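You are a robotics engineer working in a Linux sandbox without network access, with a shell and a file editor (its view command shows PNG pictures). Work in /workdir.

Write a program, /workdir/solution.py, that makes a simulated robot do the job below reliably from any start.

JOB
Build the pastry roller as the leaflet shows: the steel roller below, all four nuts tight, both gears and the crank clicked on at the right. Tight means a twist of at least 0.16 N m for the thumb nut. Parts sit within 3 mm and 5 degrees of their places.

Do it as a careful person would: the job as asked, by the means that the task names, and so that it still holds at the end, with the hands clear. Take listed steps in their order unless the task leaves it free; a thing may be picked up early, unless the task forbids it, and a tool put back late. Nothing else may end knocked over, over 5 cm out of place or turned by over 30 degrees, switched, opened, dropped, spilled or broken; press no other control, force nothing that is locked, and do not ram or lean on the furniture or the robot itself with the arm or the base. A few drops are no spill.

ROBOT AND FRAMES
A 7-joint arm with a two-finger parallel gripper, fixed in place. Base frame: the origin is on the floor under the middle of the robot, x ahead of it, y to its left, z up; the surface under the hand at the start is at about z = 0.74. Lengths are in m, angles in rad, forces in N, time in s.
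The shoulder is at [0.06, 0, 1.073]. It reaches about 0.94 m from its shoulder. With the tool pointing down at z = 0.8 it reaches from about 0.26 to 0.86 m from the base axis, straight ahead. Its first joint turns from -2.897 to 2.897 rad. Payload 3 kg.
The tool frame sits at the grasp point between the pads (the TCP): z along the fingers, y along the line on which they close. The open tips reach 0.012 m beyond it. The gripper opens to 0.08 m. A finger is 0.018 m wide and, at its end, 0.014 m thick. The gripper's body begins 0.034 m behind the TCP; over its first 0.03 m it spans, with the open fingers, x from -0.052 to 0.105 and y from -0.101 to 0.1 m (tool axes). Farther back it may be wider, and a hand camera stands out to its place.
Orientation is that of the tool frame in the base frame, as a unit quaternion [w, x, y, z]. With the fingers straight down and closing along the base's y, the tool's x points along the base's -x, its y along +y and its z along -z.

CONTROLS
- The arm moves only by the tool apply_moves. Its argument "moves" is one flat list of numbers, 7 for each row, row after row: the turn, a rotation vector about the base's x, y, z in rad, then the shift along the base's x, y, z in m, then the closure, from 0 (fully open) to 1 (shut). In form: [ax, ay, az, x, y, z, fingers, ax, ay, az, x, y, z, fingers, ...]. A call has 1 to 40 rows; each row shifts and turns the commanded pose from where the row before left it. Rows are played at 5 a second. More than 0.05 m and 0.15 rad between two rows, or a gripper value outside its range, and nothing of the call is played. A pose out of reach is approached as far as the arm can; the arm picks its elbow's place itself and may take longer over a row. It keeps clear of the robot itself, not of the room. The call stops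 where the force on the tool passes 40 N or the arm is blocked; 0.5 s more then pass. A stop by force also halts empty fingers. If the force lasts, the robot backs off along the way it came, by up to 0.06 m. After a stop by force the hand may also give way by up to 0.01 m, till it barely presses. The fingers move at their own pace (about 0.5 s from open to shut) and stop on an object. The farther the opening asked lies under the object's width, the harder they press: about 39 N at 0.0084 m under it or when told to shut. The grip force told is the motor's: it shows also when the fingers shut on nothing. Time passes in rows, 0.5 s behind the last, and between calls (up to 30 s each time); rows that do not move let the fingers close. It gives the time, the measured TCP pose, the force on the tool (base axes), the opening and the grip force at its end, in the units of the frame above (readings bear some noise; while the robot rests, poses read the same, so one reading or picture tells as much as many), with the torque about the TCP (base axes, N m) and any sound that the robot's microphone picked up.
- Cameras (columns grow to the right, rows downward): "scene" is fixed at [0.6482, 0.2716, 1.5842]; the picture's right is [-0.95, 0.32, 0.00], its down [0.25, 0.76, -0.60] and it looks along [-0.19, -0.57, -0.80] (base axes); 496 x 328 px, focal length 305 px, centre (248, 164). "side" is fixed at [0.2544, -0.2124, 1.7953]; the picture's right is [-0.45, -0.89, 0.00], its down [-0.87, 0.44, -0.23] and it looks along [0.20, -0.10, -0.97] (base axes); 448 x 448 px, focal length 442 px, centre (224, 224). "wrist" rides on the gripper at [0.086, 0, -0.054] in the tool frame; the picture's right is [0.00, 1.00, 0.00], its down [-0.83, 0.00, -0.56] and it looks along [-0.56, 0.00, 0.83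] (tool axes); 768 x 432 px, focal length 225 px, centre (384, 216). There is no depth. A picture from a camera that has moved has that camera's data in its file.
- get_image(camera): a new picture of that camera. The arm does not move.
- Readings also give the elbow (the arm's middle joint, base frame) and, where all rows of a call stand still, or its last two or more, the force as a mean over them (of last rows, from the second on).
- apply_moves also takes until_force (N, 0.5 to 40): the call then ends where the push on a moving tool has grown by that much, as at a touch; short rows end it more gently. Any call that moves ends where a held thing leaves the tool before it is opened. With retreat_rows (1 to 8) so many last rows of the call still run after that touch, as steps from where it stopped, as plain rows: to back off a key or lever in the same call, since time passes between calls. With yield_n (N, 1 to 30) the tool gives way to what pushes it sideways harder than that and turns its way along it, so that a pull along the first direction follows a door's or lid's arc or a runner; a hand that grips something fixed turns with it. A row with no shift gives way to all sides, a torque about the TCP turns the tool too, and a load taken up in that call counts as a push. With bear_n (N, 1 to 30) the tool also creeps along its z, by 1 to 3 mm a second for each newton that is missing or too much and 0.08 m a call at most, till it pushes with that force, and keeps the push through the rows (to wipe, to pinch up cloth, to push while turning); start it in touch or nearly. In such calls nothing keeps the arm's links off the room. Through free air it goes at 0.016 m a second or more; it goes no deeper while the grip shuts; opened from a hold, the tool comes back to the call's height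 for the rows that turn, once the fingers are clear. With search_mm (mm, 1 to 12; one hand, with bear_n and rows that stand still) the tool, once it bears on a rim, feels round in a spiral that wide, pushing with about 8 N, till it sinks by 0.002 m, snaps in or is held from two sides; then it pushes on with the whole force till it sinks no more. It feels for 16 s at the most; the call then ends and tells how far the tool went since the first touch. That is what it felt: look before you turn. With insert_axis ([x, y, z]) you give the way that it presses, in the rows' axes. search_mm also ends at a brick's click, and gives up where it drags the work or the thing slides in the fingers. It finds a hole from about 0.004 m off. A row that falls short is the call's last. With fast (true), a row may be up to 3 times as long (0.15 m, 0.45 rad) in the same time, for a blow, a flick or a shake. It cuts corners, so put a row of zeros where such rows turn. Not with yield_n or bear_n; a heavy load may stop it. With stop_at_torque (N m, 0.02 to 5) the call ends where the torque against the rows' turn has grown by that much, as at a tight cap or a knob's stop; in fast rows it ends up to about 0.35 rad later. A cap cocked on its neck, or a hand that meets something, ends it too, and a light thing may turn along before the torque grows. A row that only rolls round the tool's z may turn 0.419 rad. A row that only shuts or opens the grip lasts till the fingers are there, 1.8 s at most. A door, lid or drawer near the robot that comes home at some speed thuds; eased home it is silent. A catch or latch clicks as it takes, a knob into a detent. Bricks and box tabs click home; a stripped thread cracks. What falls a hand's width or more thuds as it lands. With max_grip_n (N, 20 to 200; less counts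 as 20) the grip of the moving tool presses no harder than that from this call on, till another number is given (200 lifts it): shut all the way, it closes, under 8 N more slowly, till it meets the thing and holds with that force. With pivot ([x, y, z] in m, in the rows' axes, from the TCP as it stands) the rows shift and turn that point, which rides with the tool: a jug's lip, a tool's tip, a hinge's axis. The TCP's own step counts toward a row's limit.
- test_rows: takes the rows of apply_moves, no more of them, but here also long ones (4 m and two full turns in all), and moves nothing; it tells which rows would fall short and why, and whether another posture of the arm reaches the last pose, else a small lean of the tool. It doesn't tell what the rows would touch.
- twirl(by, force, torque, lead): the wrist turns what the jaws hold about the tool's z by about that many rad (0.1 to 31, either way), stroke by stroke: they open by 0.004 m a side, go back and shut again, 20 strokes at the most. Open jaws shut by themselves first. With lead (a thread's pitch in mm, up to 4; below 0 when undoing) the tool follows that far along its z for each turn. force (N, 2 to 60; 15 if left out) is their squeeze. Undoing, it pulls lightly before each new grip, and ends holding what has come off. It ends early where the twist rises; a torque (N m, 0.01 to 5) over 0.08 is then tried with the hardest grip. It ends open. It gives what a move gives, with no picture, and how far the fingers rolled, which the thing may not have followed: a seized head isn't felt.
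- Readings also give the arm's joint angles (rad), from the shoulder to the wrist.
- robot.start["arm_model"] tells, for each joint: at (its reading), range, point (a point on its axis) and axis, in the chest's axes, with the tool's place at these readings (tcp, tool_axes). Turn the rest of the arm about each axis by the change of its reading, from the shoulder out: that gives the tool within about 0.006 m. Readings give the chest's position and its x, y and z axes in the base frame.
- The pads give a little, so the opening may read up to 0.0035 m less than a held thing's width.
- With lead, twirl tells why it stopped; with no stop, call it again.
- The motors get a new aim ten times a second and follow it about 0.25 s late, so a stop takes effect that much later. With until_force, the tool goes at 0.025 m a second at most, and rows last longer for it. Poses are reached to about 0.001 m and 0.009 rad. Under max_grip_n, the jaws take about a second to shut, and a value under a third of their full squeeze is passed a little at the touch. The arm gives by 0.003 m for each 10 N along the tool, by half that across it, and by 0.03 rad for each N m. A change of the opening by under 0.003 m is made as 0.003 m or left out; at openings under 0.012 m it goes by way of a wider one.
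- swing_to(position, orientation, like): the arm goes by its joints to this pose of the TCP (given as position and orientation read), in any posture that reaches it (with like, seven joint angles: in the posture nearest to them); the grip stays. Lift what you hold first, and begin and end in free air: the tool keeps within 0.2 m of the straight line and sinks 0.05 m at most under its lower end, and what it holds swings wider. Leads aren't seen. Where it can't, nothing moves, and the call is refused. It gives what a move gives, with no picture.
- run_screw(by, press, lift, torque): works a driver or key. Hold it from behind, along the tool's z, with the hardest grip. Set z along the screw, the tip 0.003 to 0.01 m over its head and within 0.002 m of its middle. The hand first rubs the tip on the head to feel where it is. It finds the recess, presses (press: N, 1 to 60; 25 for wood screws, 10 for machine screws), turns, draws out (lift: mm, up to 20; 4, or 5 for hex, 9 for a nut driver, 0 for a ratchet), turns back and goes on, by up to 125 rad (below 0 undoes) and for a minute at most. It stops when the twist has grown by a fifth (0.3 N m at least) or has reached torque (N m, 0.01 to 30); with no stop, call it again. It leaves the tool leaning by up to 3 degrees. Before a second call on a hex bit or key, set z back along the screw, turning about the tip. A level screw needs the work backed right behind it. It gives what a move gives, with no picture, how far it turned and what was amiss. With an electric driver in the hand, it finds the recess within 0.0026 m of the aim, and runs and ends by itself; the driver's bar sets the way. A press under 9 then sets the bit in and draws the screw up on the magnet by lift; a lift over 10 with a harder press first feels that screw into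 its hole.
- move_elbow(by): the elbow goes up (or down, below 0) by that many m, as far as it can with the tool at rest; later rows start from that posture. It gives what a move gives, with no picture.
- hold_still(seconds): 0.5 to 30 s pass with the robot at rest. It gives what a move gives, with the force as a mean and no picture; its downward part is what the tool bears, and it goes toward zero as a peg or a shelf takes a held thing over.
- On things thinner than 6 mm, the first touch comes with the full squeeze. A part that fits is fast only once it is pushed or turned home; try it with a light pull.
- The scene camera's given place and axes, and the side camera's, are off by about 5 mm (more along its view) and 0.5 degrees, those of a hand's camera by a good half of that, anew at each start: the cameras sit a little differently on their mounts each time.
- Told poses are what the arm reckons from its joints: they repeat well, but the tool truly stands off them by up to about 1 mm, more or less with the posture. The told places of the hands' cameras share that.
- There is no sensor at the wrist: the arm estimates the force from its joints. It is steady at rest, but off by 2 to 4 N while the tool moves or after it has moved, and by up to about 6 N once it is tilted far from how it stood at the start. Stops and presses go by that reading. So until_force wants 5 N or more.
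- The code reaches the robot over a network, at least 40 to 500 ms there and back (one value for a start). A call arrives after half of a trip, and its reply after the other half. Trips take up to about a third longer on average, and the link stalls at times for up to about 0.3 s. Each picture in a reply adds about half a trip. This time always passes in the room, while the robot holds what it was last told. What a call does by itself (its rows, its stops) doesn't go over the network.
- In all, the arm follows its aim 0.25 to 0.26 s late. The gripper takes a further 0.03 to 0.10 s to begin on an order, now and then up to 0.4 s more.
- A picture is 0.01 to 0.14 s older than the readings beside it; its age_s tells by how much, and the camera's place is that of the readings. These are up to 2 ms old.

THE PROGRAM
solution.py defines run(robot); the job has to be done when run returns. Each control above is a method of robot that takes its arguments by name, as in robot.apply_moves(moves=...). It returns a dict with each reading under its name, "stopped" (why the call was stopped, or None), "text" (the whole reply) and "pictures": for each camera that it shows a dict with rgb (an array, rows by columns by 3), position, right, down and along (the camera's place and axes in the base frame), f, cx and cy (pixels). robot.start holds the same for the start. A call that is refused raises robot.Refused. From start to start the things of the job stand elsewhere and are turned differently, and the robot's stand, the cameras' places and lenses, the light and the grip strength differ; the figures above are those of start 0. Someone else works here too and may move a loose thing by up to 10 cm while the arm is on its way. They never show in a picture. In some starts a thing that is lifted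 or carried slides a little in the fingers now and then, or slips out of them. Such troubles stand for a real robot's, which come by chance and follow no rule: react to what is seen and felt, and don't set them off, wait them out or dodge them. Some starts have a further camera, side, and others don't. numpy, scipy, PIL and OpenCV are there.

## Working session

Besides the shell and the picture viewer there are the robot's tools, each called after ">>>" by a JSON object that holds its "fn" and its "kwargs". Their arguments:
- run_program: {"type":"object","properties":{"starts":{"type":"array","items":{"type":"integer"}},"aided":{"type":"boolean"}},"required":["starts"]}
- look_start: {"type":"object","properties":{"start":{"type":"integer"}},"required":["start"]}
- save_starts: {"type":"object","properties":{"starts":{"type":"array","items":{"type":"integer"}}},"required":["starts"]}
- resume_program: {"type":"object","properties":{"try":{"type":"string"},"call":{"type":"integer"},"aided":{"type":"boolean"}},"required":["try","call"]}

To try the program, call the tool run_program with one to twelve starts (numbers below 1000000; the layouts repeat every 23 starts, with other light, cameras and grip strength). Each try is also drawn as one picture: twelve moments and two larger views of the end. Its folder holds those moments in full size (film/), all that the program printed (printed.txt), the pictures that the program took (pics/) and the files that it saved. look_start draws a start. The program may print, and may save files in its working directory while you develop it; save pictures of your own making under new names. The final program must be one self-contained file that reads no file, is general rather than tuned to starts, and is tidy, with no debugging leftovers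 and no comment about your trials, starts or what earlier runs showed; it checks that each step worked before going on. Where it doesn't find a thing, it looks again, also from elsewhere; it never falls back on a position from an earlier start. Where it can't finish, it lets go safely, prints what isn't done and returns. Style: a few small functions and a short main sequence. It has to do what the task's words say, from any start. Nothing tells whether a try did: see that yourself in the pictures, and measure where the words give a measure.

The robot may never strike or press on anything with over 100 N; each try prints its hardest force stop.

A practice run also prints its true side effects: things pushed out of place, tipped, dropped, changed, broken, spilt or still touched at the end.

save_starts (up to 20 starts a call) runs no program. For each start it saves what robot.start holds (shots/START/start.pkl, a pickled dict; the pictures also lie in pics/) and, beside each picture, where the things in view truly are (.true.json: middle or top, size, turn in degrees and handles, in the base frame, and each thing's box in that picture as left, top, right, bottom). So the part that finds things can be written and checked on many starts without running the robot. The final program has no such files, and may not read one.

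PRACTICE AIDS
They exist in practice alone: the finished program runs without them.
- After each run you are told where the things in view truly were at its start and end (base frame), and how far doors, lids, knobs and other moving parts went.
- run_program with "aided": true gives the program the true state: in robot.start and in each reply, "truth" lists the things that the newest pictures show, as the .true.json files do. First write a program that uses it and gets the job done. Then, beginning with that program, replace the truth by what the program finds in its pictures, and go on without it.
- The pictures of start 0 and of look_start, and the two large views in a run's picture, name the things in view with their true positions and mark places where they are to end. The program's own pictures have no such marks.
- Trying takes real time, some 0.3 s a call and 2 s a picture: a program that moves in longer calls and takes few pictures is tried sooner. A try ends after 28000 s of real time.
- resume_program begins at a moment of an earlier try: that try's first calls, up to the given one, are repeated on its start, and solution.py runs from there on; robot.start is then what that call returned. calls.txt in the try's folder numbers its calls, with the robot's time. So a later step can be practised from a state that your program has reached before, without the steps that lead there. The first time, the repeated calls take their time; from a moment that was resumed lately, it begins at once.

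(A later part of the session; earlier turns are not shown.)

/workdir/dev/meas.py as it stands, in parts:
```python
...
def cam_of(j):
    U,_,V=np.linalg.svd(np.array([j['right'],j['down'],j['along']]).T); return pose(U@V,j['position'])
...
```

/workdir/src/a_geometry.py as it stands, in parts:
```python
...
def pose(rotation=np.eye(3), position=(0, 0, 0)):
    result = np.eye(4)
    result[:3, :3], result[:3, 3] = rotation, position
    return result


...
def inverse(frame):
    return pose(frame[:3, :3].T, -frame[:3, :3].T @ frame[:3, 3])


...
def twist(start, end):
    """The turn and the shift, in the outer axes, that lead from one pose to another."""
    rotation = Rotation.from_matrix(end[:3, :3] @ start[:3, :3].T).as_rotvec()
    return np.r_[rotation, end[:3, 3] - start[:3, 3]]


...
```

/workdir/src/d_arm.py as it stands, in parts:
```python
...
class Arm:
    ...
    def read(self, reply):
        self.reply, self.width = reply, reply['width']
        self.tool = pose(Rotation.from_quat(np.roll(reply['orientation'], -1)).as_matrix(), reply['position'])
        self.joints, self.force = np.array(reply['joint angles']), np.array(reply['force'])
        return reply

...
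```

```bash
cd /workdir && ls -la && ls src dev tmp runs shots | head -150
```

```text
total 60
drwxr-xr-x  9 agent agent  4096 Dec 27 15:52 .
drwxr-xr-x 22 root  root   4096 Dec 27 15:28 ..
drwxr-xr-x  2 agent agent  4096 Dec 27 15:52 dev
drwxr-xr-x  2 agent agent  4096 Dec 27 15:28 pics
drwxr-xr-x  9 agent agent  4096 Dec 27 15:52 runs
drwxr-xr-x 42 agent agent  4096 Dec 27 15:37 shots
-rw-r--r--  1 agent agent 17169 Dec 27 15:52 solution.py
drwxr-xr-x  2 agent agent  4096 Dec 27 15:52 src
drwxr-xr-x  3 agent agent  4096 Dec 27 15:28 start0
drwxr-xr-x  2 agent agent  4096 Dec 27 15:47 tmp
dev:
build.py
m1.py
m2.py
m3.py
m4.py
meas.py
rec.py
t_survey.py

runs:
002_start1
004_start0
005_start0
006_start0
007_start0
008_start0
008_start1

shots:
0
1
10
11
12
13
14
15
16
17
18
19
2
20
21
22
23
24
25
26
27
28
29
3
30
31
32
33
34
35
36
37
38
39
4
5
6
7
8
9

src:
a_geometry.py
b_parts.py
d_arm.py

tmp:
a.png
b.png
ba.py
ba2.py
basefit.pkl
basefit2.pkl
explib.py
leaf0.png
leaf1.png
leaf10.png
leaf11.png
leaf2.png
leaf3.png
leaf4.png
leaf5.png
leaf6.png
leaf7.png
leaf8.png
leaf9.png
m_scene0.png
m_scene1.png
m_side0.png
m_side1.png
m_wrist0.png
m_wrist1.png
mont.py
sheet.py
tri.py
```

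```bash
cd /workdir && cat src/a_geometry.py src/b_parts.py src/d_arm.py
```

```text
"""Builds the pastry roller: finds each part by its edges, plans a grip, fits it, checks it."""
import itertools

import cv2
import numpy as np
from scipy.spatial.transform import Rotation

MM = 0.001
X, Y, Z = np.eye(3)


# ---------------------------------------------------------------- poses

def pose(rotation=np.eye(3), position=(0, 0, 0)):
    result = np.eye(4)
    result[:3, :3], result[:3, 3] = rotation, position
    return result


def shift(vector):
    return pose(position=vector)


def turn(axis, degrees):
    return pose(Rotation.from_rotvec(np.radians(degrees) * np.asarray(axis, float)).as_matrix())


def inverse(frame):
    return pose(frame[:3, :3].T, -frame[:3, :3].T @ frame[:3, 3])


def carry(frame, points):
    return points @ frame[:3, :3].T + frame[:3, 3]


def unit(vectors):
    return vectors / np.maximum(np.linalg.norm(vectors, axis=-1, keepdims=True), 1e-12)


def twist(start, end):
    """The turn and the shift, in the outer axes, that lead from one pose to another."""
    rotation = Rotation.from_matrix(end[:3, :3] @ start[:3, :3].T).as_rotvec()
    return np.r_[rotation, end[:3, 3] - start[:3, 3]]


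def twisted(frame, step):
    return pose(Rotation.from_rotvec(step[:3]).as_matrix() @ frame[:3, :3], frame[:3, 3] + step[3:])


def apart(first, second):
    """Distance in metres and angle in degrees between two poses."""
    step = twist(first, second)
    return np.linalg.norm(step[3:]), np.degrees(np.linalg.norm(step[:3]))


# ---------------------------------------------------------------- shapes (sizes in mm)

def box(x, y, z):
    """A solid from three spans; a single number is a width about zero."""
    spans = np.array([(-s / 2, s / 2) if np.isscalar(s) else s for s in (x, y, z)]) * MM
    return spans.min(1), spans.max(1), -1


def rod(axis, span, diameter, at=(0, 0, 0)):
    spans = [span if i == axis else (at[i] - diameter / 2, at[i] + diameter / 2) for i in range(3)]
    return (*box(*spans)[:2], axis)


def line(start, end, spacing=4 * MM):
    count = int(np.clip(round(np.linalg.norm(end - start) / spacing), 2, 24))
    points = start + np.outer((np.arange(count) + 0.5) / count, end - start)
    return np.c_[points, np.tile(unit(end - start), (count, 1))]


def ring(axis, centre, radius):
    count = 12 if radius < 7 * MM else 24
    angle = (np.arange(count)[:, None] + 0.5) * 2 * np.pi / count
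    u, v = np.eye(3)[(axis + 1) % 3], np.eye(3)[(axis + 2) % 3]
    return np.c_[centre + radius * (np.cos(angle) * u + np.sin(angle) * v), np.cos(angle) * v - np.sin(angle) * u]


def hole(axis, centre, diameter):
    return ring(axis, np.array(centre) * MM, diameter / 2 * MM)


def solid_edges(low, high, axis):
    if axis >= 0:
        radius = (high - low)[axis - 1] / 2
        ends = [np.where(np.arange(3) == axis, end, (low + high) / 2) for end in (low, high)]
        return [ring(axis, end, radius) for end in ends]
    corners = [np.where(bits, high, low) for bits in itertools.product((0, 1), repeat=3)]
    return [line(corners[i], corners[i + d]) for d in (1, 2, 4) for i in range(8) if not i & d]


class Shape:
    """Boxes and rods along the axes of a part's own frame, with the edges that they show."""

    def __init__(self, solids, marks=(), plain=()):
        self.low, self.high, self.axis = (np.array(column) for column in zip(*solids, *plain))
        self.edges = np.vstack([edge for solid in solids for edge in solid_edges(*solid)] + list(marks))
        self.rods = [solid for solid in solids if solid[2] >= 0]

    def hides(self, points, eye, grow=-0.2 * MM):
        """Which of the points lie in or behind the shape, as seen from the eye."""
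        ray = eye - points
        ray = np.where(np.abs(ray) < 1e-9, 1e-9, ray)[:, None]
        first = (self.low - grow - points[:, None]) / ray
        second = (self.high + grow - points[:, None]) / ray
        near = np.maximum(np.minimum(first, second).max(2), 0)
        far = np.minimum(np.maximum(first, second).min(2), 1)
        for i in np.flatnonzero(self.axis >= 0):
            across = np.arange(3) != self.axis[i]
            start, way = (points - (self.low[i] + self.high[i]) / 2)[:, across], ray[:, 0, across]
            radius = (self.high[i] - self.low[i])[across][0] / 2 + grow
            square = (way ** 2).sum(1)
            middle = -(start * way).sum(1) / square
            half = np.sqrt(np.maximum(middle ** 2 - ((start ** 2).sum(1) - radius ** 2) / square, 0))
            near[:, i], far[:, i] = np.maximum(near[:, i], middle - half), np.minimum(far[:, i], middle + half)
        return (far > near).any(1)

    def contours(self, eye):
        """Points and directions of all edges, with the outlines that the rods show to the eye."""
        edges = [self.edges]
        for low, high, axis in self.rods:
            along, radius = np.eye(3)[axis], (high - low)[axis - 1] / 2
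            centre, half = (low + high) / 2, along * (high - low) / 2
            sight = (eye - centre) * (1 - along)
            cosine = min(radius / max(np.linalg.norm(sight), 1e-9), 1)
            for sign in (1, -1):
                out = cosine * unit(sight) + sign * np.sqrt(1 - cosine ** 2) * np.cross(along, unit(sight))
                edges.append(line(centre + radius * out - half, centre + radius * out + half))
        return np.vstack(edges)

    def outline(self, eye):
        edges = self.contours(eye)
        return edges[~self.hides(edges[:, :3], eye)]


# ---------------------------------------------------------------- the parts (sizes in mm)

POSTS = [(x, y) for x in (-85, 85) for y in (-30, 30)]
POST_TOP = 173 * MM
HALF_TURN = turn(Z, 180)


def at(x=0, y=0, z=0):
    return shift(np.array([x, y, z]) * MM)


def grip(centre, width, closing, approach, cost=0.0):
    """A tool pose in a part's frame, the part's width between the pads, and how poor a hold it is."""
    axes = np.array([np.cross(closing, approach), closing, approach]).T
    return pose(axes, np.array(centre) * MM), width * MM, cost


def grips(centre, width, closing, approach, tilts, cost=0.0):
    """The grips about one closing line, tilted by each of the angles, with the hand either way round."""
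    return [grip(centre, width, side * closing, turn(closing, tilt)[:3, :3] @ approach, cost + abs(tilt) / 45)
            for tilt in tilts for side in (1, -1)]


class Kind:
    """A sort of part: its shape and paint, the poses it rests in, its symmetries and its grips."""

    def __init__(self, name, shape, paint, rests, twins=(), holds=(), axle=None):
        self.name, self.shape, self.paint, self.rests = name, shape, paint, rests
        self.twins, self.holds, self.axle = [np.eye(4), *twins], holds, axle


def block(name, height, paint, grooves):
    top = height / 2
    marks = [hole(2, (0, y, z), 9.2) for y in (-30, 30) for z in (-top, top)]
    for side in grooves:
        marks += [line(np.array([-8, y, side * top]) * MM, np.array([8, y, side * top]) * MM) for y in (-6.3, 6.3)]
        arcs = np.vstack([hole(0, (x, 0, side * top), 12.6) for x in (-8, 8)])
        marks.append(arcs[np.abs(arcs[:, 2]) < top * MM])
    shape = Shape([box(16, 84, height)], marks)
    for side in grooves:
        points, along_y = shape.edges[:, :3] / MM, np.abs(shape.edges[:, 4]) > 0.999
        shape.edges = shape.edges[~(along_y & (np.abs(points[:, 1]) < 6.3) & (side * points[:, 2] > top - 0.1))]
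    holds = [hold for y in (0, -15, 15, -30, 30)
             for hold in grips((0, y, top - 6), 16, X, -Z, range(-45, 46, 15), abs(y) / 30)]
    flips = [turn(X, 180), turn(Y, 180)] if len(grooves) == 2 else []
    return Kind(name, shape, paint, [at(z=top)], [HALF_TURN] + flips, holds)


def roller(name, reach, paint):
    shape = Shape([rod(0, 120, 40), rod(0, (60, 76), 18), rod(0, (-76, -60), 18), rod(0, (76, 94), 12),
                   rod(0, (-96, -76), 12), rod(0, (94, reach), 10)])
    holds = [hold for x in (0, -15, 15) for hold in grips((x, 0, 2), 40, Y, -Z, (0, -15, 15), abs(x) / 15)]
    return Kind(name, shape, paint, [at(z=28)], holds=holds, axle=X)


def gear(name, paint):
    shape = Shape([rod(0, 12, 43), rod(0, (6, 14), 22)], [hole(0, (x, 0, 0), 10.4) for x in (-6, 14)])
    holds = grips((8, 0, 0), 41, Y, turn(Y, 50)[:3, :3] @ -Z, (0, -5, 5, -10, 10, 20, 30, 40))
    return Kind(name, shape, paint, [at(z=28)], holds=holds, axle=X)


BASE = Kind('base', Shape(
    [box(216, (-72, 66), (0, 14)), box(52.6, (-63.3, -42.7), (14, 52.5))]
    + [box((x - 9.3, x + 9.3), 87, (14, 62)) for x in (-85, 85)]
    + [rod(2, (62, 172.5), 7.8, (x, y, 0)) for x, y in POSTS],
    solid_edges(*box(41, (-57.5, -48.5), (45, 52.5)))), 'teal', [at()])
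LEAFLET = Kind('leaflet', Shape([box(420, (0, 2), (0, 300))]), 'cream', [at(z=4) @ turn(X, -30)])
HOLDER = Kind('holder', Shape([box(80, 70, (0, 10)), box(53, 21, (10, 40))], solid_edges(*box(41, 9, (30, 40)))),
              'wood', [at()], [HALF_TURN])
BOTTOM = block('bottom bearing', 22, 'yellow', [1])
DOUBLE = block('double bearing', 41.6, 'white', [1, -1])
COVER = block('bearing cover', 24, 'black', [-1])
STEEL = roller('steel roller', 137, 'steel')
WOODEN = roller('wooden roller', 113, 'brown')
YELLOW = gear('yellow gear', 'yellow')
BLUE = gear('blue gear', 'blue')
FEED = Kind('feed table', Shape([box(116, 54, (32, 36)), box(40, 8, (-52, 32)), box((-58, -54.5), 54, (36, 52)),
                                 box((54.5, 58), 54, (36, 52))]), 'steel', [at(z=52), at(z=62)], [HALF_TURN],
            grips((0, 0, 37), 54, Y, -Z, range(-30, 31, 15)))
BAR = Kind('cross bar', Shape([box(196, 20, 8)], [hole(2, (x, 0, z), 9.3) for x in (-85, 85) for z in (-4, 4)]),
           'red', [at(z=16)], [HALF_TURN, turn(X, 180), turn(Y, 180)],
           [hold for x in (0, -20, 20) for hold in grips((x, 0, 2), 20, Y, -Z, (0, -15, 15, -30, 30), abs(x) / 20)])
NUT = Kind('thumb nut', Shape([rod(2, (-3.5, 8.5), 27.6), rod(2, (-8.5, -3.5), 18)],
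                              [hole(2, (0, 0, z), 8.6) for z in (-8.5, 8.5)]),
           'black', [at(z=8.5)], holds=grips((0, 0, 5), 28, Y, -Z, (0,)), axle=Z)
CRANK = Kind('crank', Shape([rod(0, (21, 64), 22, (0, 0, -60)), rod(0, (0, 23), 22), box((15, 20), 13, (-66, -11))],
                            [hole(0, (0, 0, 0), 10)]), 'wood', [at(z=11) @ turn(X, 90), at(z=11) @ turn(X, -90)],
             holds=[hold for side in (1, -1) for hold in grips((38, 3 * side, -60), 22, Z, -side * Y, (0, -15, 15))])


# ---------------------------------------------------------------- the arm

class Trouble(Exception):
    """A step did not go as planned."""


class Kinematics:
    """Where the joints put the tool and the links, and which joint angles reach a pose."""

    def __init__(self, start):
        model = start['arm_model']
        chest = pose(np.array(start['chest axes']).T, start['chest position'])
        self.zero, self.limits = np.array(model['at']), np.array(model['range'])
        self.points = carry(chest, np.array(model['point']))
        self.axes = unit(np.array(model['axis']) @ chest[:3, :3].T)
        self.tool = chest @ pose(Rotation.from_matrix(np.array(model['tool_axes']).T).as_matrix(), model['tcp'])
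        self.shoulder = self.points[1]

    def forward(self, joints):
        """The tool's pose, and a point on each joint's axis with the axis."""
        spins = Rotation.from_rotvec(self.axes * (joints - self.zero)[:, None]).as_matrix()
        moved, points, axes = np.eye(4), [], []
        for spin, point, axis in zip(spins, self.points, self.axes):
            points.append(carry(moved, point))
            axes.append(moved[:3, :3] @ axis)
            moved = moved @ pose(spin, point - spin @ point)
        return moved @ self.tool, np.array(points), np.array(axes)

    def solve(self, goal, joints):
        """Joint angles near the given ones that reach the goal clear of their limits, or None."""
        low, high = self.limits[:, 0] + 0.12, self.limits[:, 1] - 0.12
        low[3] = 0.62
        for count in range(40):
            tool, points, axes = self.forward(joints)
            error = twist(tool, goal)
            if count > 2 and np.abs(error).max() < 5e-4:
                return joints
            jacobian = np.c_[axes, np.cross(axes, tool[:3, 3] - points)].T
            solver = jacobian.T @ np.linalg.inv(jacobian @ jacobian.T + 1e-4 * np.eye(6))
            ease = -0.5 * joints * (np.arange(7) == 2) * (count < 8)
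            step = solver @ (error - jacobian @ ease) + ease
            joints = np.clip(joints + step * min(1, 0.6 / np.abs(step).max()), low, high)
        return None

    def posture(self, goal):
        """The plain, elbow-up joint angles for a pose, or None."""
        offset = goal[:3, 3] - 0.2 * goal[:3, 2] - self.shoulder
        if np.linalg.norm(offset) > 0.81:
            return None
        joints = np.array([np.arctan2(offset[1], offset[0]), 0.4, 0, 1.8, 0, 1.0, 0])
        rolls = np.linspace(*self.limits[6], 9)[1:-1]
        seeds = sorted((np.r_[joints[:6], roll] for roll in rolls), key=lambda q: apart(self.forward(q)[0], goal)[1])
        return self.solve(goal, seeds[0])


class Arm:
    """Moves the tool through poses, and keeps the newest readings."""

    def __init__(self, robot):
        self.robot, self.model, self.closure = robot, Kinematics(robot.start), 0.0
        self.read(robot.start)
        self.aim = self.tool

    def read(self, reply):
        self.reply, self.width = reply, reply['width']
        self.tool = pose(Rotation.from_quat(np.roll(reply['orientation'], -1)).as_matrix(), reply['position'])
        self.joints, self.force = np.array(reply['joint angles']), np.array(reply['force'])
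        return reply

    def act(self, control, **arguments):
        """Runs a control after which the commanded pose is the one reached."""
        self.read(getattr(self.robot, control)(**arguments))
        self.aim = self.tool
        return self.reply

    def move(self, *goals, pace=0.04, rest=0, **options):
        """Goes straight from goal to goal; tells why it was stopped, or None."""
        rows = []
        for goal in goals:
            step = twist(self.aim, goal)
            count = int(max(np.linalg.norm(step[:3]) / 0.14, np.linalg.norm(step[3:]) / pace)) + 1
            rows += [[*(step / count), self.closure]] * count
            self.aim = goal
        rows += [[0] * 6 + [self.closure]] * rest
        for first in range(0, len(rows), 40):
            reply = self.read(self.robot.apply_moves(moves=np.ravel(rows[first:first + 40]).tolist(), **options))
            if reply['stopped'] or 'bear_n' in options:
                self.aim = self.tool
                return reply['stopped']
        if apart(self.aim, self.tool)[0] > 12 * MM:
            self.aim = self.tool
            return 'fell short'
        return None

    def jaws(self, opening, **options):
        self.closure = float(np.clip(1 - opening / 0.08, 0, 1))
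        self.move(rest=2, **options)
```

```bash
cd /workdir && cat dev/build.py dev/rec.py dev/t_survey.py dev/meas.py
```

```text
import sys,glob
parts=sorted(glob.glob('/workdir/src/*.py'))
s=''.join(open(p).read() for p in parts)
for extra in sys.argv[1:]: s+='\n\n'+open(extra).read()
open('/workdir/solution.py','w').write(s)
import pickle as _pk, os as _os, time as _tm
class Rec:
    """dev: records calls"""
    def __init__(s,robot):
        s.r=robot; s.start=robot.start; s.Refused=robot.Refused; s.n=0; s.f=open('calls.log','w'); s.pics=[]; s.last=robot.start
    def __getattr__(s,name):
        fn=getattr(s.r,name)
        def call(**kw):
            s.n+=1
            try: r=fn(**kw)
            except s.Refused as e:
                s.f.write(f'#{s.n} {name} REFUSED {e}\n'); s.f.flush(); raise
            k={a:(f'{len(b)//7} rows' if a=='moves' else b) for a,b in kw.items()}
            skip=('chest','elbow','joints allow','stops so far')
            s.f.write(f'#{s.n} {name} {k} | '+' | '.join(l for l in r['text'].split('\n') if not l.startswith(skip))+'\n'); s.f.flush()
            if 'position' in r: s.last=r
            return r
        return call
def run(robot):
    rec=Rec(robot); arm=Arm(rec); out=[]
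    t=[t for t in robot.start['truth'] if t['name']=='roller base'][0]; B=np.array(t['centre']); B[2]=0.74
    a=np.radians(34.2); MOUNT=pose(np.array([[0,1,0],[-np.cos(a),0,-np.sin(a)],[-np.sin(a),0,np.cos(a)]]).T,[0.0862,0,-0.0555])
    def vp(p,heading,pitch,d):
        cam=shift(p)@turn(Z,heading)@turn(Y,pitch)@pose(np.array([Y,Z,X]).T)@shift(-d*Z)
        return cam@inverse(MOUNT)
    def go(T):
        q=arm.model.posture(T)
        if q is None: print('no ik',T[:3,3]); return
        n=int(np.abs(q-arm.joints).max()/0.25)+1
        path=[arm.model.forward(arm.joints+(q-arm.joints)*k/n)[0] for k in range(1,n+1)]
        s=arm.move(*path,rest=1)
        rec.f.write(f'   plan {q.round(2)} got {arm.joints.round(2)} {s}\n')
        r=rec.get_image(camera='wrist'); out.append((r['pictures']['wrist'],arm.width,r['truth']))
    az=np.degrees(np.arctan2(B[1],B[0]-0.06))
    arm.move(pose(arm.aim[:3,:3],[*arm.aim[:2,3],1.08]))
    for h,p in ((0,60),(25,80),(-25,80)): go(vp(B,az+h,p,0.42))
    for h,p in ((-70,60),(0,56),(0,80),(70,60),(90,85)): go(vp(B+0.06*Z,az+h,p,0.27))
    for r,das,d in ((0.45,(-50,-25,0,25,50,70),0.30),(0.72,(55,37,20,0,-20,-38),0.37)):
        for da in das:
            go(vp(np.array([0.06,0,0.74])+turn(Z,az+da)[:3,0]*r,az+da,75 if r<0.6 else 72,d))
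    _pk.dump(out,open('survey.pkl','wb'))
import sys,glob,json,pickle
exec(open('/workdir/src/a_geometry.py').read())
np.set_printoptions(precision=2,suppress=True,linewidth=170)
_a=np.radians(34.2); MOUNT=pose(np.array([[0,1,0],[-np.cos(_a),0,-np.sin(_a)],[-np.sin(_a),0,np.cos(_a)]]).T,[0.0862,0,-0.0555])
def cam_of(j):
    U,_,V=np.linalg.svd(np.array([j['right'],j['down'],j['along']]).T); return pose(U@V,j['position'])
class V:
    def __init__(s,rgb,j,width=0.08):
        s.rgb=rgb; s.told=cam_of(j); s.f=j['f']; s.c=np.array([j['cx'],j['cy']])-0.5; s.img=cv2.GaussianBlur(rgb.astype(np.float32),(0,0),0.6); s.width=width
        s.set(np.zeros(6))
    def set(s,h): s.cam=s.told@twisted(np.eye(4),h)
    def proj(s,P):
        q=carry(inverse(s.cam),P); return q[:,:2]/q[:,2:]*s.f+s.c
    def ray(s,u,v): return s.cam[:3,3],unit(s.cam[:3,:3]@np.r_[(np.array([u,v])-s.c)/s.f,1])
    def hit(s,u,v,z):
        o,d=s.ray(u,v); return o+d*(z-o[2])/d[2]
def load_run(run,idx):
    fs=sorted(glob.glob(f'/workdir/runs/{run}/pics/*wrist.png'))
    return [V(cv2.imread(fs[i])[...,::-1].copy(),json.load(open(fs[i][:-3]+'json'))) for i in idx]
def hand(w):
    w=w*500
    return Shape([box(44,210,(-100,-35))]+[box(24,(s*(w-2),s*(w+17)),(-12,14)) for s in(1,-1)]+[box(26,(s*(w+1),s*(w+28)),(-40,-8)) for s in(1,-1)])
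def search(v,uv,n,reach):
    s=np.arange(-reach-1,reach+1.01,0.5); t=n[:,::-1]*[1,-1]
    g=(uv[:,None]+s[:,None]*n[:,None]).astype(np.float32)
    prof=sum(cv2.remap(v.img,g+(k*t[:,None]).astype(np.float32),None,cv2.INTER_CUBIC) for k in(-1,0,1))/3
    gr=np.linalg.norm(prof[:,2:]-prof[:,:-2],axis=2); s=s[1:-1]
    pk=(gr[:,1:-1]>=gr[:,:-2])&(gr[:,1:-1]>gr[:,2:])
    sc=pk*np.sqrt(gr[:,1:-1])*np.exp(-(s[1:-1]/reach)**2); i=sc.argmax(1)+1; r=np.arange(len(i))
    a,b,c=gr[r,i-1],gr[r,i],gr[r,i+1]
    return s[i]+0.25*(a-c)/np.minimum(a-2*b+c,-1e-6), b*(sc.max(1)>0)
import builtins
def fitmodel(model,par,posef,views,H,free,freeH=False,reaches=(6,4,3,2,2,1.5,1.5),perview=False,verbose=True):
    """par: dict; model(par)->Shape; posef(par)->pose"""
    par=dict(par); H=np.array(H,float); D=np.zeros((len(views),6))
    for reach in reaches:
        sh,T=model(par),posef(par); J=[];Rr=[];W=[]; nf=len(free); ncol=nf+6+6*len(views)
        alts=[]
        for k in free:
            p2=dict(par); p2[k]+=0.001; alts.append((model(p2),posef(p2)))
        for vi,v in enumerate(views):
            v.set(H+D[vi]); eye=carry(inverse(T),v.cam[:3,3]); E=sh.contours(eye); P=carry(T,E[:,:3])
            tool=v.cam@inverse(MOUNT); ok=~sh.hides(E[:,:3],eye)&~hand(v.width).hides(carry(inverse(tool),P),MOUNT[:3,3],0.003)
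            uv=v.proj(P); t=v.proj(P+1e-4*E[:,3:]@T[:3,:3].T)-uv; ok&=(uv>6).all(1)&(uv<[762,426]).all(1)&(carry(inverse(v.cam),P)[:,2]>0.02)
            n=unit(t)[:,::-1]*[1,-1]; uv,n,P=uv[ok],n[ok],P[ok]
            if not ok.any(): continue
            off,st=search(v,uv,n,reach); j=np.zeros((len(uv),ncol))
            for c,(s2,T2) in enumerate(alts):
                E2=s2.contours(carry(inverse(T2),v.cam[:3,3]))
                if len(E2)==len(E): j[:,c]=((v.proj(carry(T2,E2[ok,:3]))-uv)*n).sum(1)/0.001
            for c in range(6):
                v.set(H+D[vi]+np.eye(6)[c]*1e-6); d=((v.proj(P)-uv)*n).sum(1)/1e-3
                if freeH: j[:,nf+c]=d
                if perview: j[:,nf+6+6*vi+c]=d
            v.set(H+D[vi]); J.append(j);Rr.append(off);W.append(np.clip((st-3)/10,0,1))
        J=np.vstack(J);Rr=np.concatenate(Rr);W=np.concatenate(W); x=np.zeros(ncol)
        pr=np.r_[np.full(nf,0.01),np.full(6,0.01),np.full(6*len(views),1.0)]
        x0=np.r_[np.zeros(nf+6),D.ravel()*1000]
        for it in range(6):
            w=W/(1+((Rr-J@x)/(0.25*reach))**2)
            x=np.linalg.solve(J.T@(J*w[:,None])+np.diag(pr),J.T@(w*Rr)-pr*x0)
        for c,k in enumerate(free): par[k]+=x[c]
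        H+=x[nf:nf+6]/1000; D+=x[nf+6:].reshape(-1,6)/1000
    for vi,v in enumerate(views): v.set(H+D[vi])
    if verbose: print({k:round(float(par[k]),2) for k in free},'H',H*1000,'res',np.median(abs(Rr-J@x)[W>0.5]).round(3))
    return par,H,D
def overlay(v,sh,T,k=3,size=640,flip=True):
    eye=carry(inverse(T),v.cam[:3,3]); E=sh.outline(eye); uv=v.proj(carry(T,E[:,:3]))
    lo=np.clip(uv.min(0)-12,0,[700,380]).astype(int); hi=np.clip(uv.max(0)+12,40,[768,432]).astype(int); k=size/max(hi-lo)
    im=cv2.resize(v.rgb[lo[1]:hi[1],lo[0]:hi[0]],None,fx=k,fy=k,interpolation=cv2.INTER_CUBIC)
    im=(255*(im/255.)**0.75).astype(np.uint8)
    for p in (uv-lo+0.5)*k-0.5: cv2.circle(im,tuple(np.round(p*16).astype(int)),20,(255,0,255),-1,cv2.LINE_AA,4)
    if flip: im=im[::-1,::-1]
    return np.pad(im,((0,max(0,size+2-im.shape[0])),(0,max(0,size+2-im.shape[1])),(0,0)))[:size+2,:size+2]
def save(ims,fn='/workdir/tmp/a.png',cols=3):
    ims=list(ims); ims+=[np.zeros_like(ims[0])]*(-len(ims)%cols)
    cv2.imwrite(fn,np.vstack([np.hstack(ims[r:r+cols]) for r in range(0,len(ims),cols)])[...,::-1])
def flat(p): return shift(np.array([p['x'],p['y'],p['z']])*MM)@turn(Z,p['yaw'])
H0=np.array([-6.279,0.176,1.022,-1.668,-2.648,1.634])/1000
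def ortho(v,T,z,xr,yr,k=3):
    xs=np.arange(xr[0],xr[1],1/k); ys=np.arange(yr[1],yr[0],-1/k); gx,gy=np.meshgrid(xs,ys)
    uv=v.proj(carry(T,np.c_[gx.ravel(),gy.ravel(),np.full(gx.size,z)]*MM)).reshape(*gx.shape,2).astype(np.float32)
    im=cv2.remap(v.rgb,uv,None,cv2.INTER_CUBIC)
    for x in range(int(np.ceil(xr[0]/20))*20,xr[1],20):
        cv2.line(im,(int((x-xr[0])*k),0),(int((x-xr[0])*k),8),(255,0,0)); cv2.putText(im,str(x),(int((x-xr[0])*k)-10,20),0,0.35,(255,0,0))
    for y in range(int(np.ceil(yr[0]/20))*20,yr[1],20):
        cv2.line(im,(0,int((yr[1]-y)*k)),(8,int((yr[1]-y)*k)),(255,0,0)); cv2.putText(im,str(y),(10,int((yr[1]-y)*k)+3),0,0.35,(255,0,0))
    return im
```

View /workdir/start0/pics/000_scene.png

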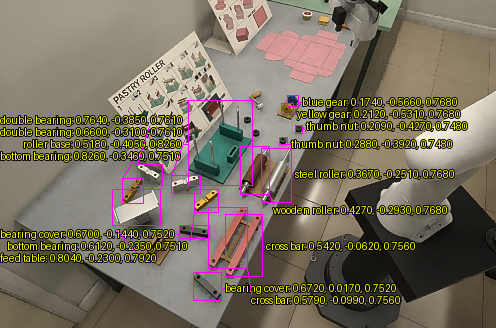

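```bash
cd /workdir && cat shots/0/pics/*scene.true.json | head -c 6000; echo; ls shots/0/pics runs/008_start0 runs/008_start0/pics | head -80; cat runs/008_start0/calls.log | head -8 | cut -c1-900
```

```text
{"time_s": 0.0, "things": [{"name": "roller base", "centre": [0.518, -0.405, 0.826], "size": [0.216, 0.138, 0.173], "yaw": -135.0, "tilt": 0, "foot_top_z": [0.74, 0.913], "box": [188, 100, 252, 185]}, {"name": "bottom bearing", "centre": [0.612, -0.235, 0.751], "size": [0.016, 0.084, 0.022], "yaw": -64.0, "tilt": 0, "foot_top_z": [0.74, 0.762], "box": [194, 189, 218, 212]}, {"name": "bottom bearing", "centre": [0.826, -0.346, 0.751], "size": [0.016, 0.084, 0.022], "yaw": 141.0, "tilt": 0, "foot_top_z": [0.74, 0.762], "box": [122, 178, 143, 203]}, {"name": "double bearing", "centre": [0.66, -0.31, 0.761], "size": [0.016, 0.084, 0.042], "yaw": -87.0, "tilt": 0, "foot_top_z": [0.74, 0.781], "box": [171, 175, 200, 193]}, {"name": "double bearing", "centre": [0.764, -0.385, 0.761], "size": [0.016, 0.084, 0.042], "yaw": -140.0, "tilt": 0, "foot_top_z": [0.74, 0.781], "box": [137, 164, 162, 185]}, {"name": "bearing cover", "centre": [0.67, -0.144, 0.752], "size": [0.016, 0.084, 0.024], "yaw": -119.0, "tilt": 0, "foot_top_z": [0.74, 0.764], "box": [179, 225, 209, 238]}, {"name": "bearing cover", "centre": [0.672, 0.017, 0.752], "size": [0.016, 0.084, 0.024], "yaw": -148.0, "tilt": 0, "foot_top_z": [0.74, 0.764], "box": [193, 272, 221, 300]}, {"name": "steel roller", "centre": [0.367, -0.251, 0.768], "size": [0.04, 0.04, 0.233], "yaw": 136.0, "tilt": 90, "foot_top_z": [0.747, 0.789], "box": [261, 148, 291, 202]}, {"name": "wooden roller", "centre": [0.427, -0.293, 0.768], "size": [0.04, 0.04, 0.209], "yaw": 136.0, "tilt": 90, "foot_top_z": [0.747, 0.789], "box": [240, 146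, 269, 194]}, {"name": "feed table", "centre": [0.804, -0.23, 0.792], "size": [0.116, 0.054, 0.104], "yaw": 11.0, "tilt": 0, "foot_top_z": [0.74, 0.844], "box": [112, 189, 160, 225]}, {"name": "cross bar", "centre": [0.542, -0.062, 0.756], "size": [0.196, 0.02, 0.008], "yaw": -135.0, "tilt": 0, "foot_top_z": [0.752, 0.76], "box": [225, 214, 262, 276]}, {"name": "cross bar", "centre": [0.579, -0.099, 0.756], "size": [0.196, 0.02, 0.008], "yaw": -135.0, "tilt": 0, "foot_top_z": [0.752, 0.76], "box": [208, 207, 247, 268]}, {"name": "yellow gear", "centre": [0.212, -0.531, 0.768], "size": [0.041, 0.041, 0.02], "yaw": 133.0, "tilt": 90, "foot_top_z": [0.747, 0.79], "box": [281, 103, 293, 113]}, {"name": "blue gear", "centre": [0.174, -0.566, 0.768], "size": [0.041, 0.041, 0.02], "yaw": 133.0, "tilt": 90, "foot_top_z": [0.747, 0.79], "box": [287, 95, 298, 106]}, {"name": "thumb nut", "centre": [0.288, -0.392, 0.748], "size": [0.028, 0.028, 0.017], "yaw": 125.0, "tilt": 0, "foot_top_z": [0.74, 0.757], "box": [279, 137, 287, 144]}, {"name": "thumb nut", "centre": [0.209, -0.427, 0.748], "size": [0.028, 0.028, 0.017], "yaw": -31.0, "tilt": 0, "foot_top_z": [0.74, 0.757], "box": [295, 125, 302, 133]}]}
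runs/008_start0:
calls.log
calls.txt
film
film.png
pics
printed.txt
solution.py
survey.pkl

runs/008_start0/pics:
000_scene.json
000_scene.png
000_side.json
000_side.png
000_wrist.json
000_wrist.png
003_wrist.json
003_wrist.png
006_wrist.json
006_wrist.png
008_wrist.json
008_wrist.png
011_wrist.json
011_wrist.png
013_wrist.json
013_wrist.png
016_wrist.json
016_wrist.png
018_wrist.json
018_wrist.png
021_wrist.json
021_wrist.png
023_wrist.json
023_wrist.png
026_wrist.json
026_wrist.png
028_wrist.json
028_wrist.png
031_wrist.json
031_wrist.png
033_wrist.json
033_wrist.png
035_wrist.json
035_wrist.png
038_wrist.json
038_wrist.png
040_wrist.json
040_wrist.png
042_wrist.json
042_wrist.png
045_wrist.json
045_wrist.png
047_wrist.json
047_wrist.png
050_wrist.json
050_wrist.png

shots/0/pics:
000_scene.json
000_scene.png
000_scene.true.json
000_side.json
000_side.png
000_side.true.json
000_wrist.json
000_wrist.png
000_wrist.true.json
#1 apply_moves {'moves': '1 rows'} | t: 0.8 | position: [0.0955, -0.4454, 1.0797] | orientation: [0.0, 0.0, 1.0, 0.0] | force: [1.4, 0.1, 1.3] | torque: [-0.07, 0.25, 0.03] | width: 0.08 | finger_force: 0.0 | joint angles: [-1.457, -0.309, -0.031, 2.382, -0.01, 1.068, -1.482]
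#2 apply_moves {'moves': '13 rows'} | t: 4.0 | position: [0.4219, -0.3199, 1.0412] | orientation: [-0.033, 0.354, 0.935, 0.012] | force: [0.1, 0.0, 1.4] | torque: [-0.08, 0.0, -0.04] | width: 0.08 | finger_force: 0.0 | joint angles: [-1.204, -0.136, 0.468, 2.276, 0.07, 1.058, -0.054]
   plan [-0.72 -0.12 -0.    2.27 -0.    1.06  0.  ] got [-1.2  -0.14  0.47  2.28  0.07  1.06 -0.05] None
#3 get_image {'camera': 'wrist'} | taken
#4 apply_moves {'moves': '9 rows'} | t: 6.6 | position: [0.5016, -0.3999, 1.0672] | orientation: [-0.205, 0.142, 0.968, 0.03] | force: [2.4, 1.4, 0.6] | torque: [-0.21, 0.26, 0.18] | width: 0.08 | finger_force: 0.0 | joint angles: [-1.082, 0.45, 0.506, 1.473, -0.328, 1.679, -0.251]
   plan [-0.69  0.41  0.01  1.48 -0.16  1.65 -0.37] got [-1.08  0.45  0.51  1.47 -0.33  1.68 -0.25] None
#5 get_image {'camera': 'wrist'} | taken
#6 apply_moves {'moves': '10 rows'} | t: 9.3 | position: [0.5113, -0.3896, 1.0677] | orientation: [-0.175, 0.536, 0.818, 0.117] | force: [0.7, 1.3, 1.1] | torque: [-0.27, 0.13, 0.14] | width: 0.08 | finger_force: 0.0 | joint angles: [-1.086, 0.435, 0.394, 1.478, 0.028, 1.639, 0.464]
```

```bash
cd /workdir && cat > tmp/t1.py <<'E'
import pickle
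exec(open('/workdir/dev/meas.py').read())
for s in range(0,40,3):
    st=pickle.load(open(f'shots/{s}/start.pkl','rb'))
    p=st['pictures']['wrist']
    tool=pose(Rotation.from_quat(np.roll(st['orientation'],-1)).as_matrix(),st['position'])
    M=inverse(tool)@cam_of(p)
    print(s,twist(MOUNT,M)*1000,p['f'],p['cx'],p['rgb'].shape,st['position'],list(st['pictures']), st['chest position'])
print(st.keys()); print(p.keys()); print(st['arm_model'])
E
python3 tmp/t1.py
```

```text
0 [-1.12  0.36 -0.57  0.1  -0.1  -0.  ] 225.4 384.0 (432, 768, 3) [0.0955, -0.4453, 1.095] ['scene', 'wrist', 'side'] [0.0001, 0.0001, 1.073]
3 [ 0.03  1.16 -0.9  -0.29  0.14  0.37] 225.4 384.0 (432, 768, 3) [0.4072, -0.2002, 0.9939] ['scene', 'wrist', 'side'] [-0.0001, 0.0001, 1.0729]
6 [ 0.3   0.77  1.91 -0.01  0.34 -0.37] 225.4 384.0 (432, 768, 3) [0.4539, 0.0269, 1.0708] ['scene', 'wrist', 'side'] [-0.0001, -0.0001, 1.0729]
9 [ 0.47 -0.74 -0.63  0.2  -0.3   0.2 ] 225.4 384.0 (432, 768, 3) [0.237, 0.3419, 1.024] ['scene', 'wrist', 'side'] [0.0001, 0.0001, 1.0729]
12 [ 2.32 -1.72  2.14  0.1  -0.1   0.2 ] 225.4 384.0 (432, 768, 3) [0.0618, 0.3814, 0.9961] ['scene', 'wrist', 'side'] [-0.0001, -0.0, 1.073]
15 [-1.79  1.16  1.58 -0.    0.5  -0.2 ] 225.4 384.0 (432, 768, 3) [0.1551, 0.4913, 1.0695] ['scene', 'wrist', 'side'] [-0.0001, -0.0, 1.073]
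18 [ 1.08 -0.76 -0.87 -0.18  0.1   0.04] 225.4 384.0 (432, 768, 3) [0.3237, 0.3613, 1.0866] ['scene', 'wrist', 'side'] [0.0, 0.0, 1.073]
21 [-0.01 -2.36 -0.48 -0.1   0.54  0.  ] 225.4 384.0 (432, 768, 3) [0.3135, 0.464, 1.0852] ['scene', 'wrist', 'side'] [-0.0, -0.0, 1.073]
24 [-0.14  0.72  0.6   0.3  -0.2   0.4 ] 225.4 384.0 (432, 768, 3) [0.379, 0.0127, 1.0908] ['scene', 'wrist', 'side'] [-0.0, -0.0001, 1.073]
27 [ 0.19 -1.28  0.64 -0.39 -0.13 -0.03] 225.4 384.0 (432, 768, 3) [0.15, 0.3447, 1.0472] ['scene', 'wrist', 'side'] [0.0001, 0.0, 1.073]
30 [-2.99 -1.64  0.18  0.19 -0.15 -0.27] 225.4 384.0 (432, 768, 3) [0.097, 0.4105, 1.0389] ['scene', 'wrist', 'side'] [0.0001, 0.0001, 1.0729]
33 [ 0.99 -0.14 -0.19 -0.1   0.1  -0.4 ] 225.4 384.0 (432, 768, 3) [0.2953, -0.3905, 1.0304] ['scene', 'wrist', 'side'] [0.0, -0.0, 1.0729]
36 [ 0.49 -0.36 -0.13  0.2   0.1  -0.1 ] 225.4 384.0 (432, 768, 3) [0.3986, 0.0988, 1.0742] ['scene', 'wrist', 'side'] [0.0, 0.0001, 1.0729]
39 [-0.79 -0.64 -1.88 -0.2  -0.2   0.  ] 225.4 384.0 (432, 768, 3) [0.1646, 0.4963, 1.054] ['scene', 'wrist', 'side'] [-0.0, 0.0, 1.0731]
dict_keys(['stopped', 'text', 't', 'position', 'orientation', 'force', 'torque', 'width', 'finger_force', 'joint angles', 'elbow', 'chest position', 'chest axes', 'pictures', 'arm_model'])
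dict_keys(['position', 'right', 'down', 'along', 'f', 'cx', 'cy', 'age_s', 'rgb'])
{'at': [1.34792, -0.10158, 0.01449, 2.23437, 0.00175, 1.00863, 1.36171], 'range': [[-2.86234, 2.86234], [-1.72788, 1.72788], [-2.86234, 2.86234], [0.10472, 3.03687], [-2.86234, 2.86234], [-0.57596, 3.12414], [-3.64774, 2.07694]], 'point': [[0.06, 0.0, 0.0], [0.06, 0.0, 0.0], [0.0529, -0.0313, 0.3144], [0.0699, 0.049, 0.3227], [0.1464, 0.4099, 0.188], [0.1464, 0.4099, 0.188], [0.1646, 0.496, 0.081]], 'axis': [[0.0, 0.0, 1.0], [-0.9753, 0.221, 0.0], [-0.0224, -0.0989, 0.9948], [-0.9784, 0.2068, -0.0015], [0.1758, 0.8278, -0.5328], [-0.9782, 0.2077, 0.0], [0.0, 0.0002, -1.0]], 'slides': [False, False, False, False, False, False, False], 'tcp': [0.1646, 0.4961, -0.019], 'tool_axes': [[-1.0, 0.0001, 0.0], [0.0001, 1.0, 0.0002], [0.0, 0.0002, -1.0]]}
```

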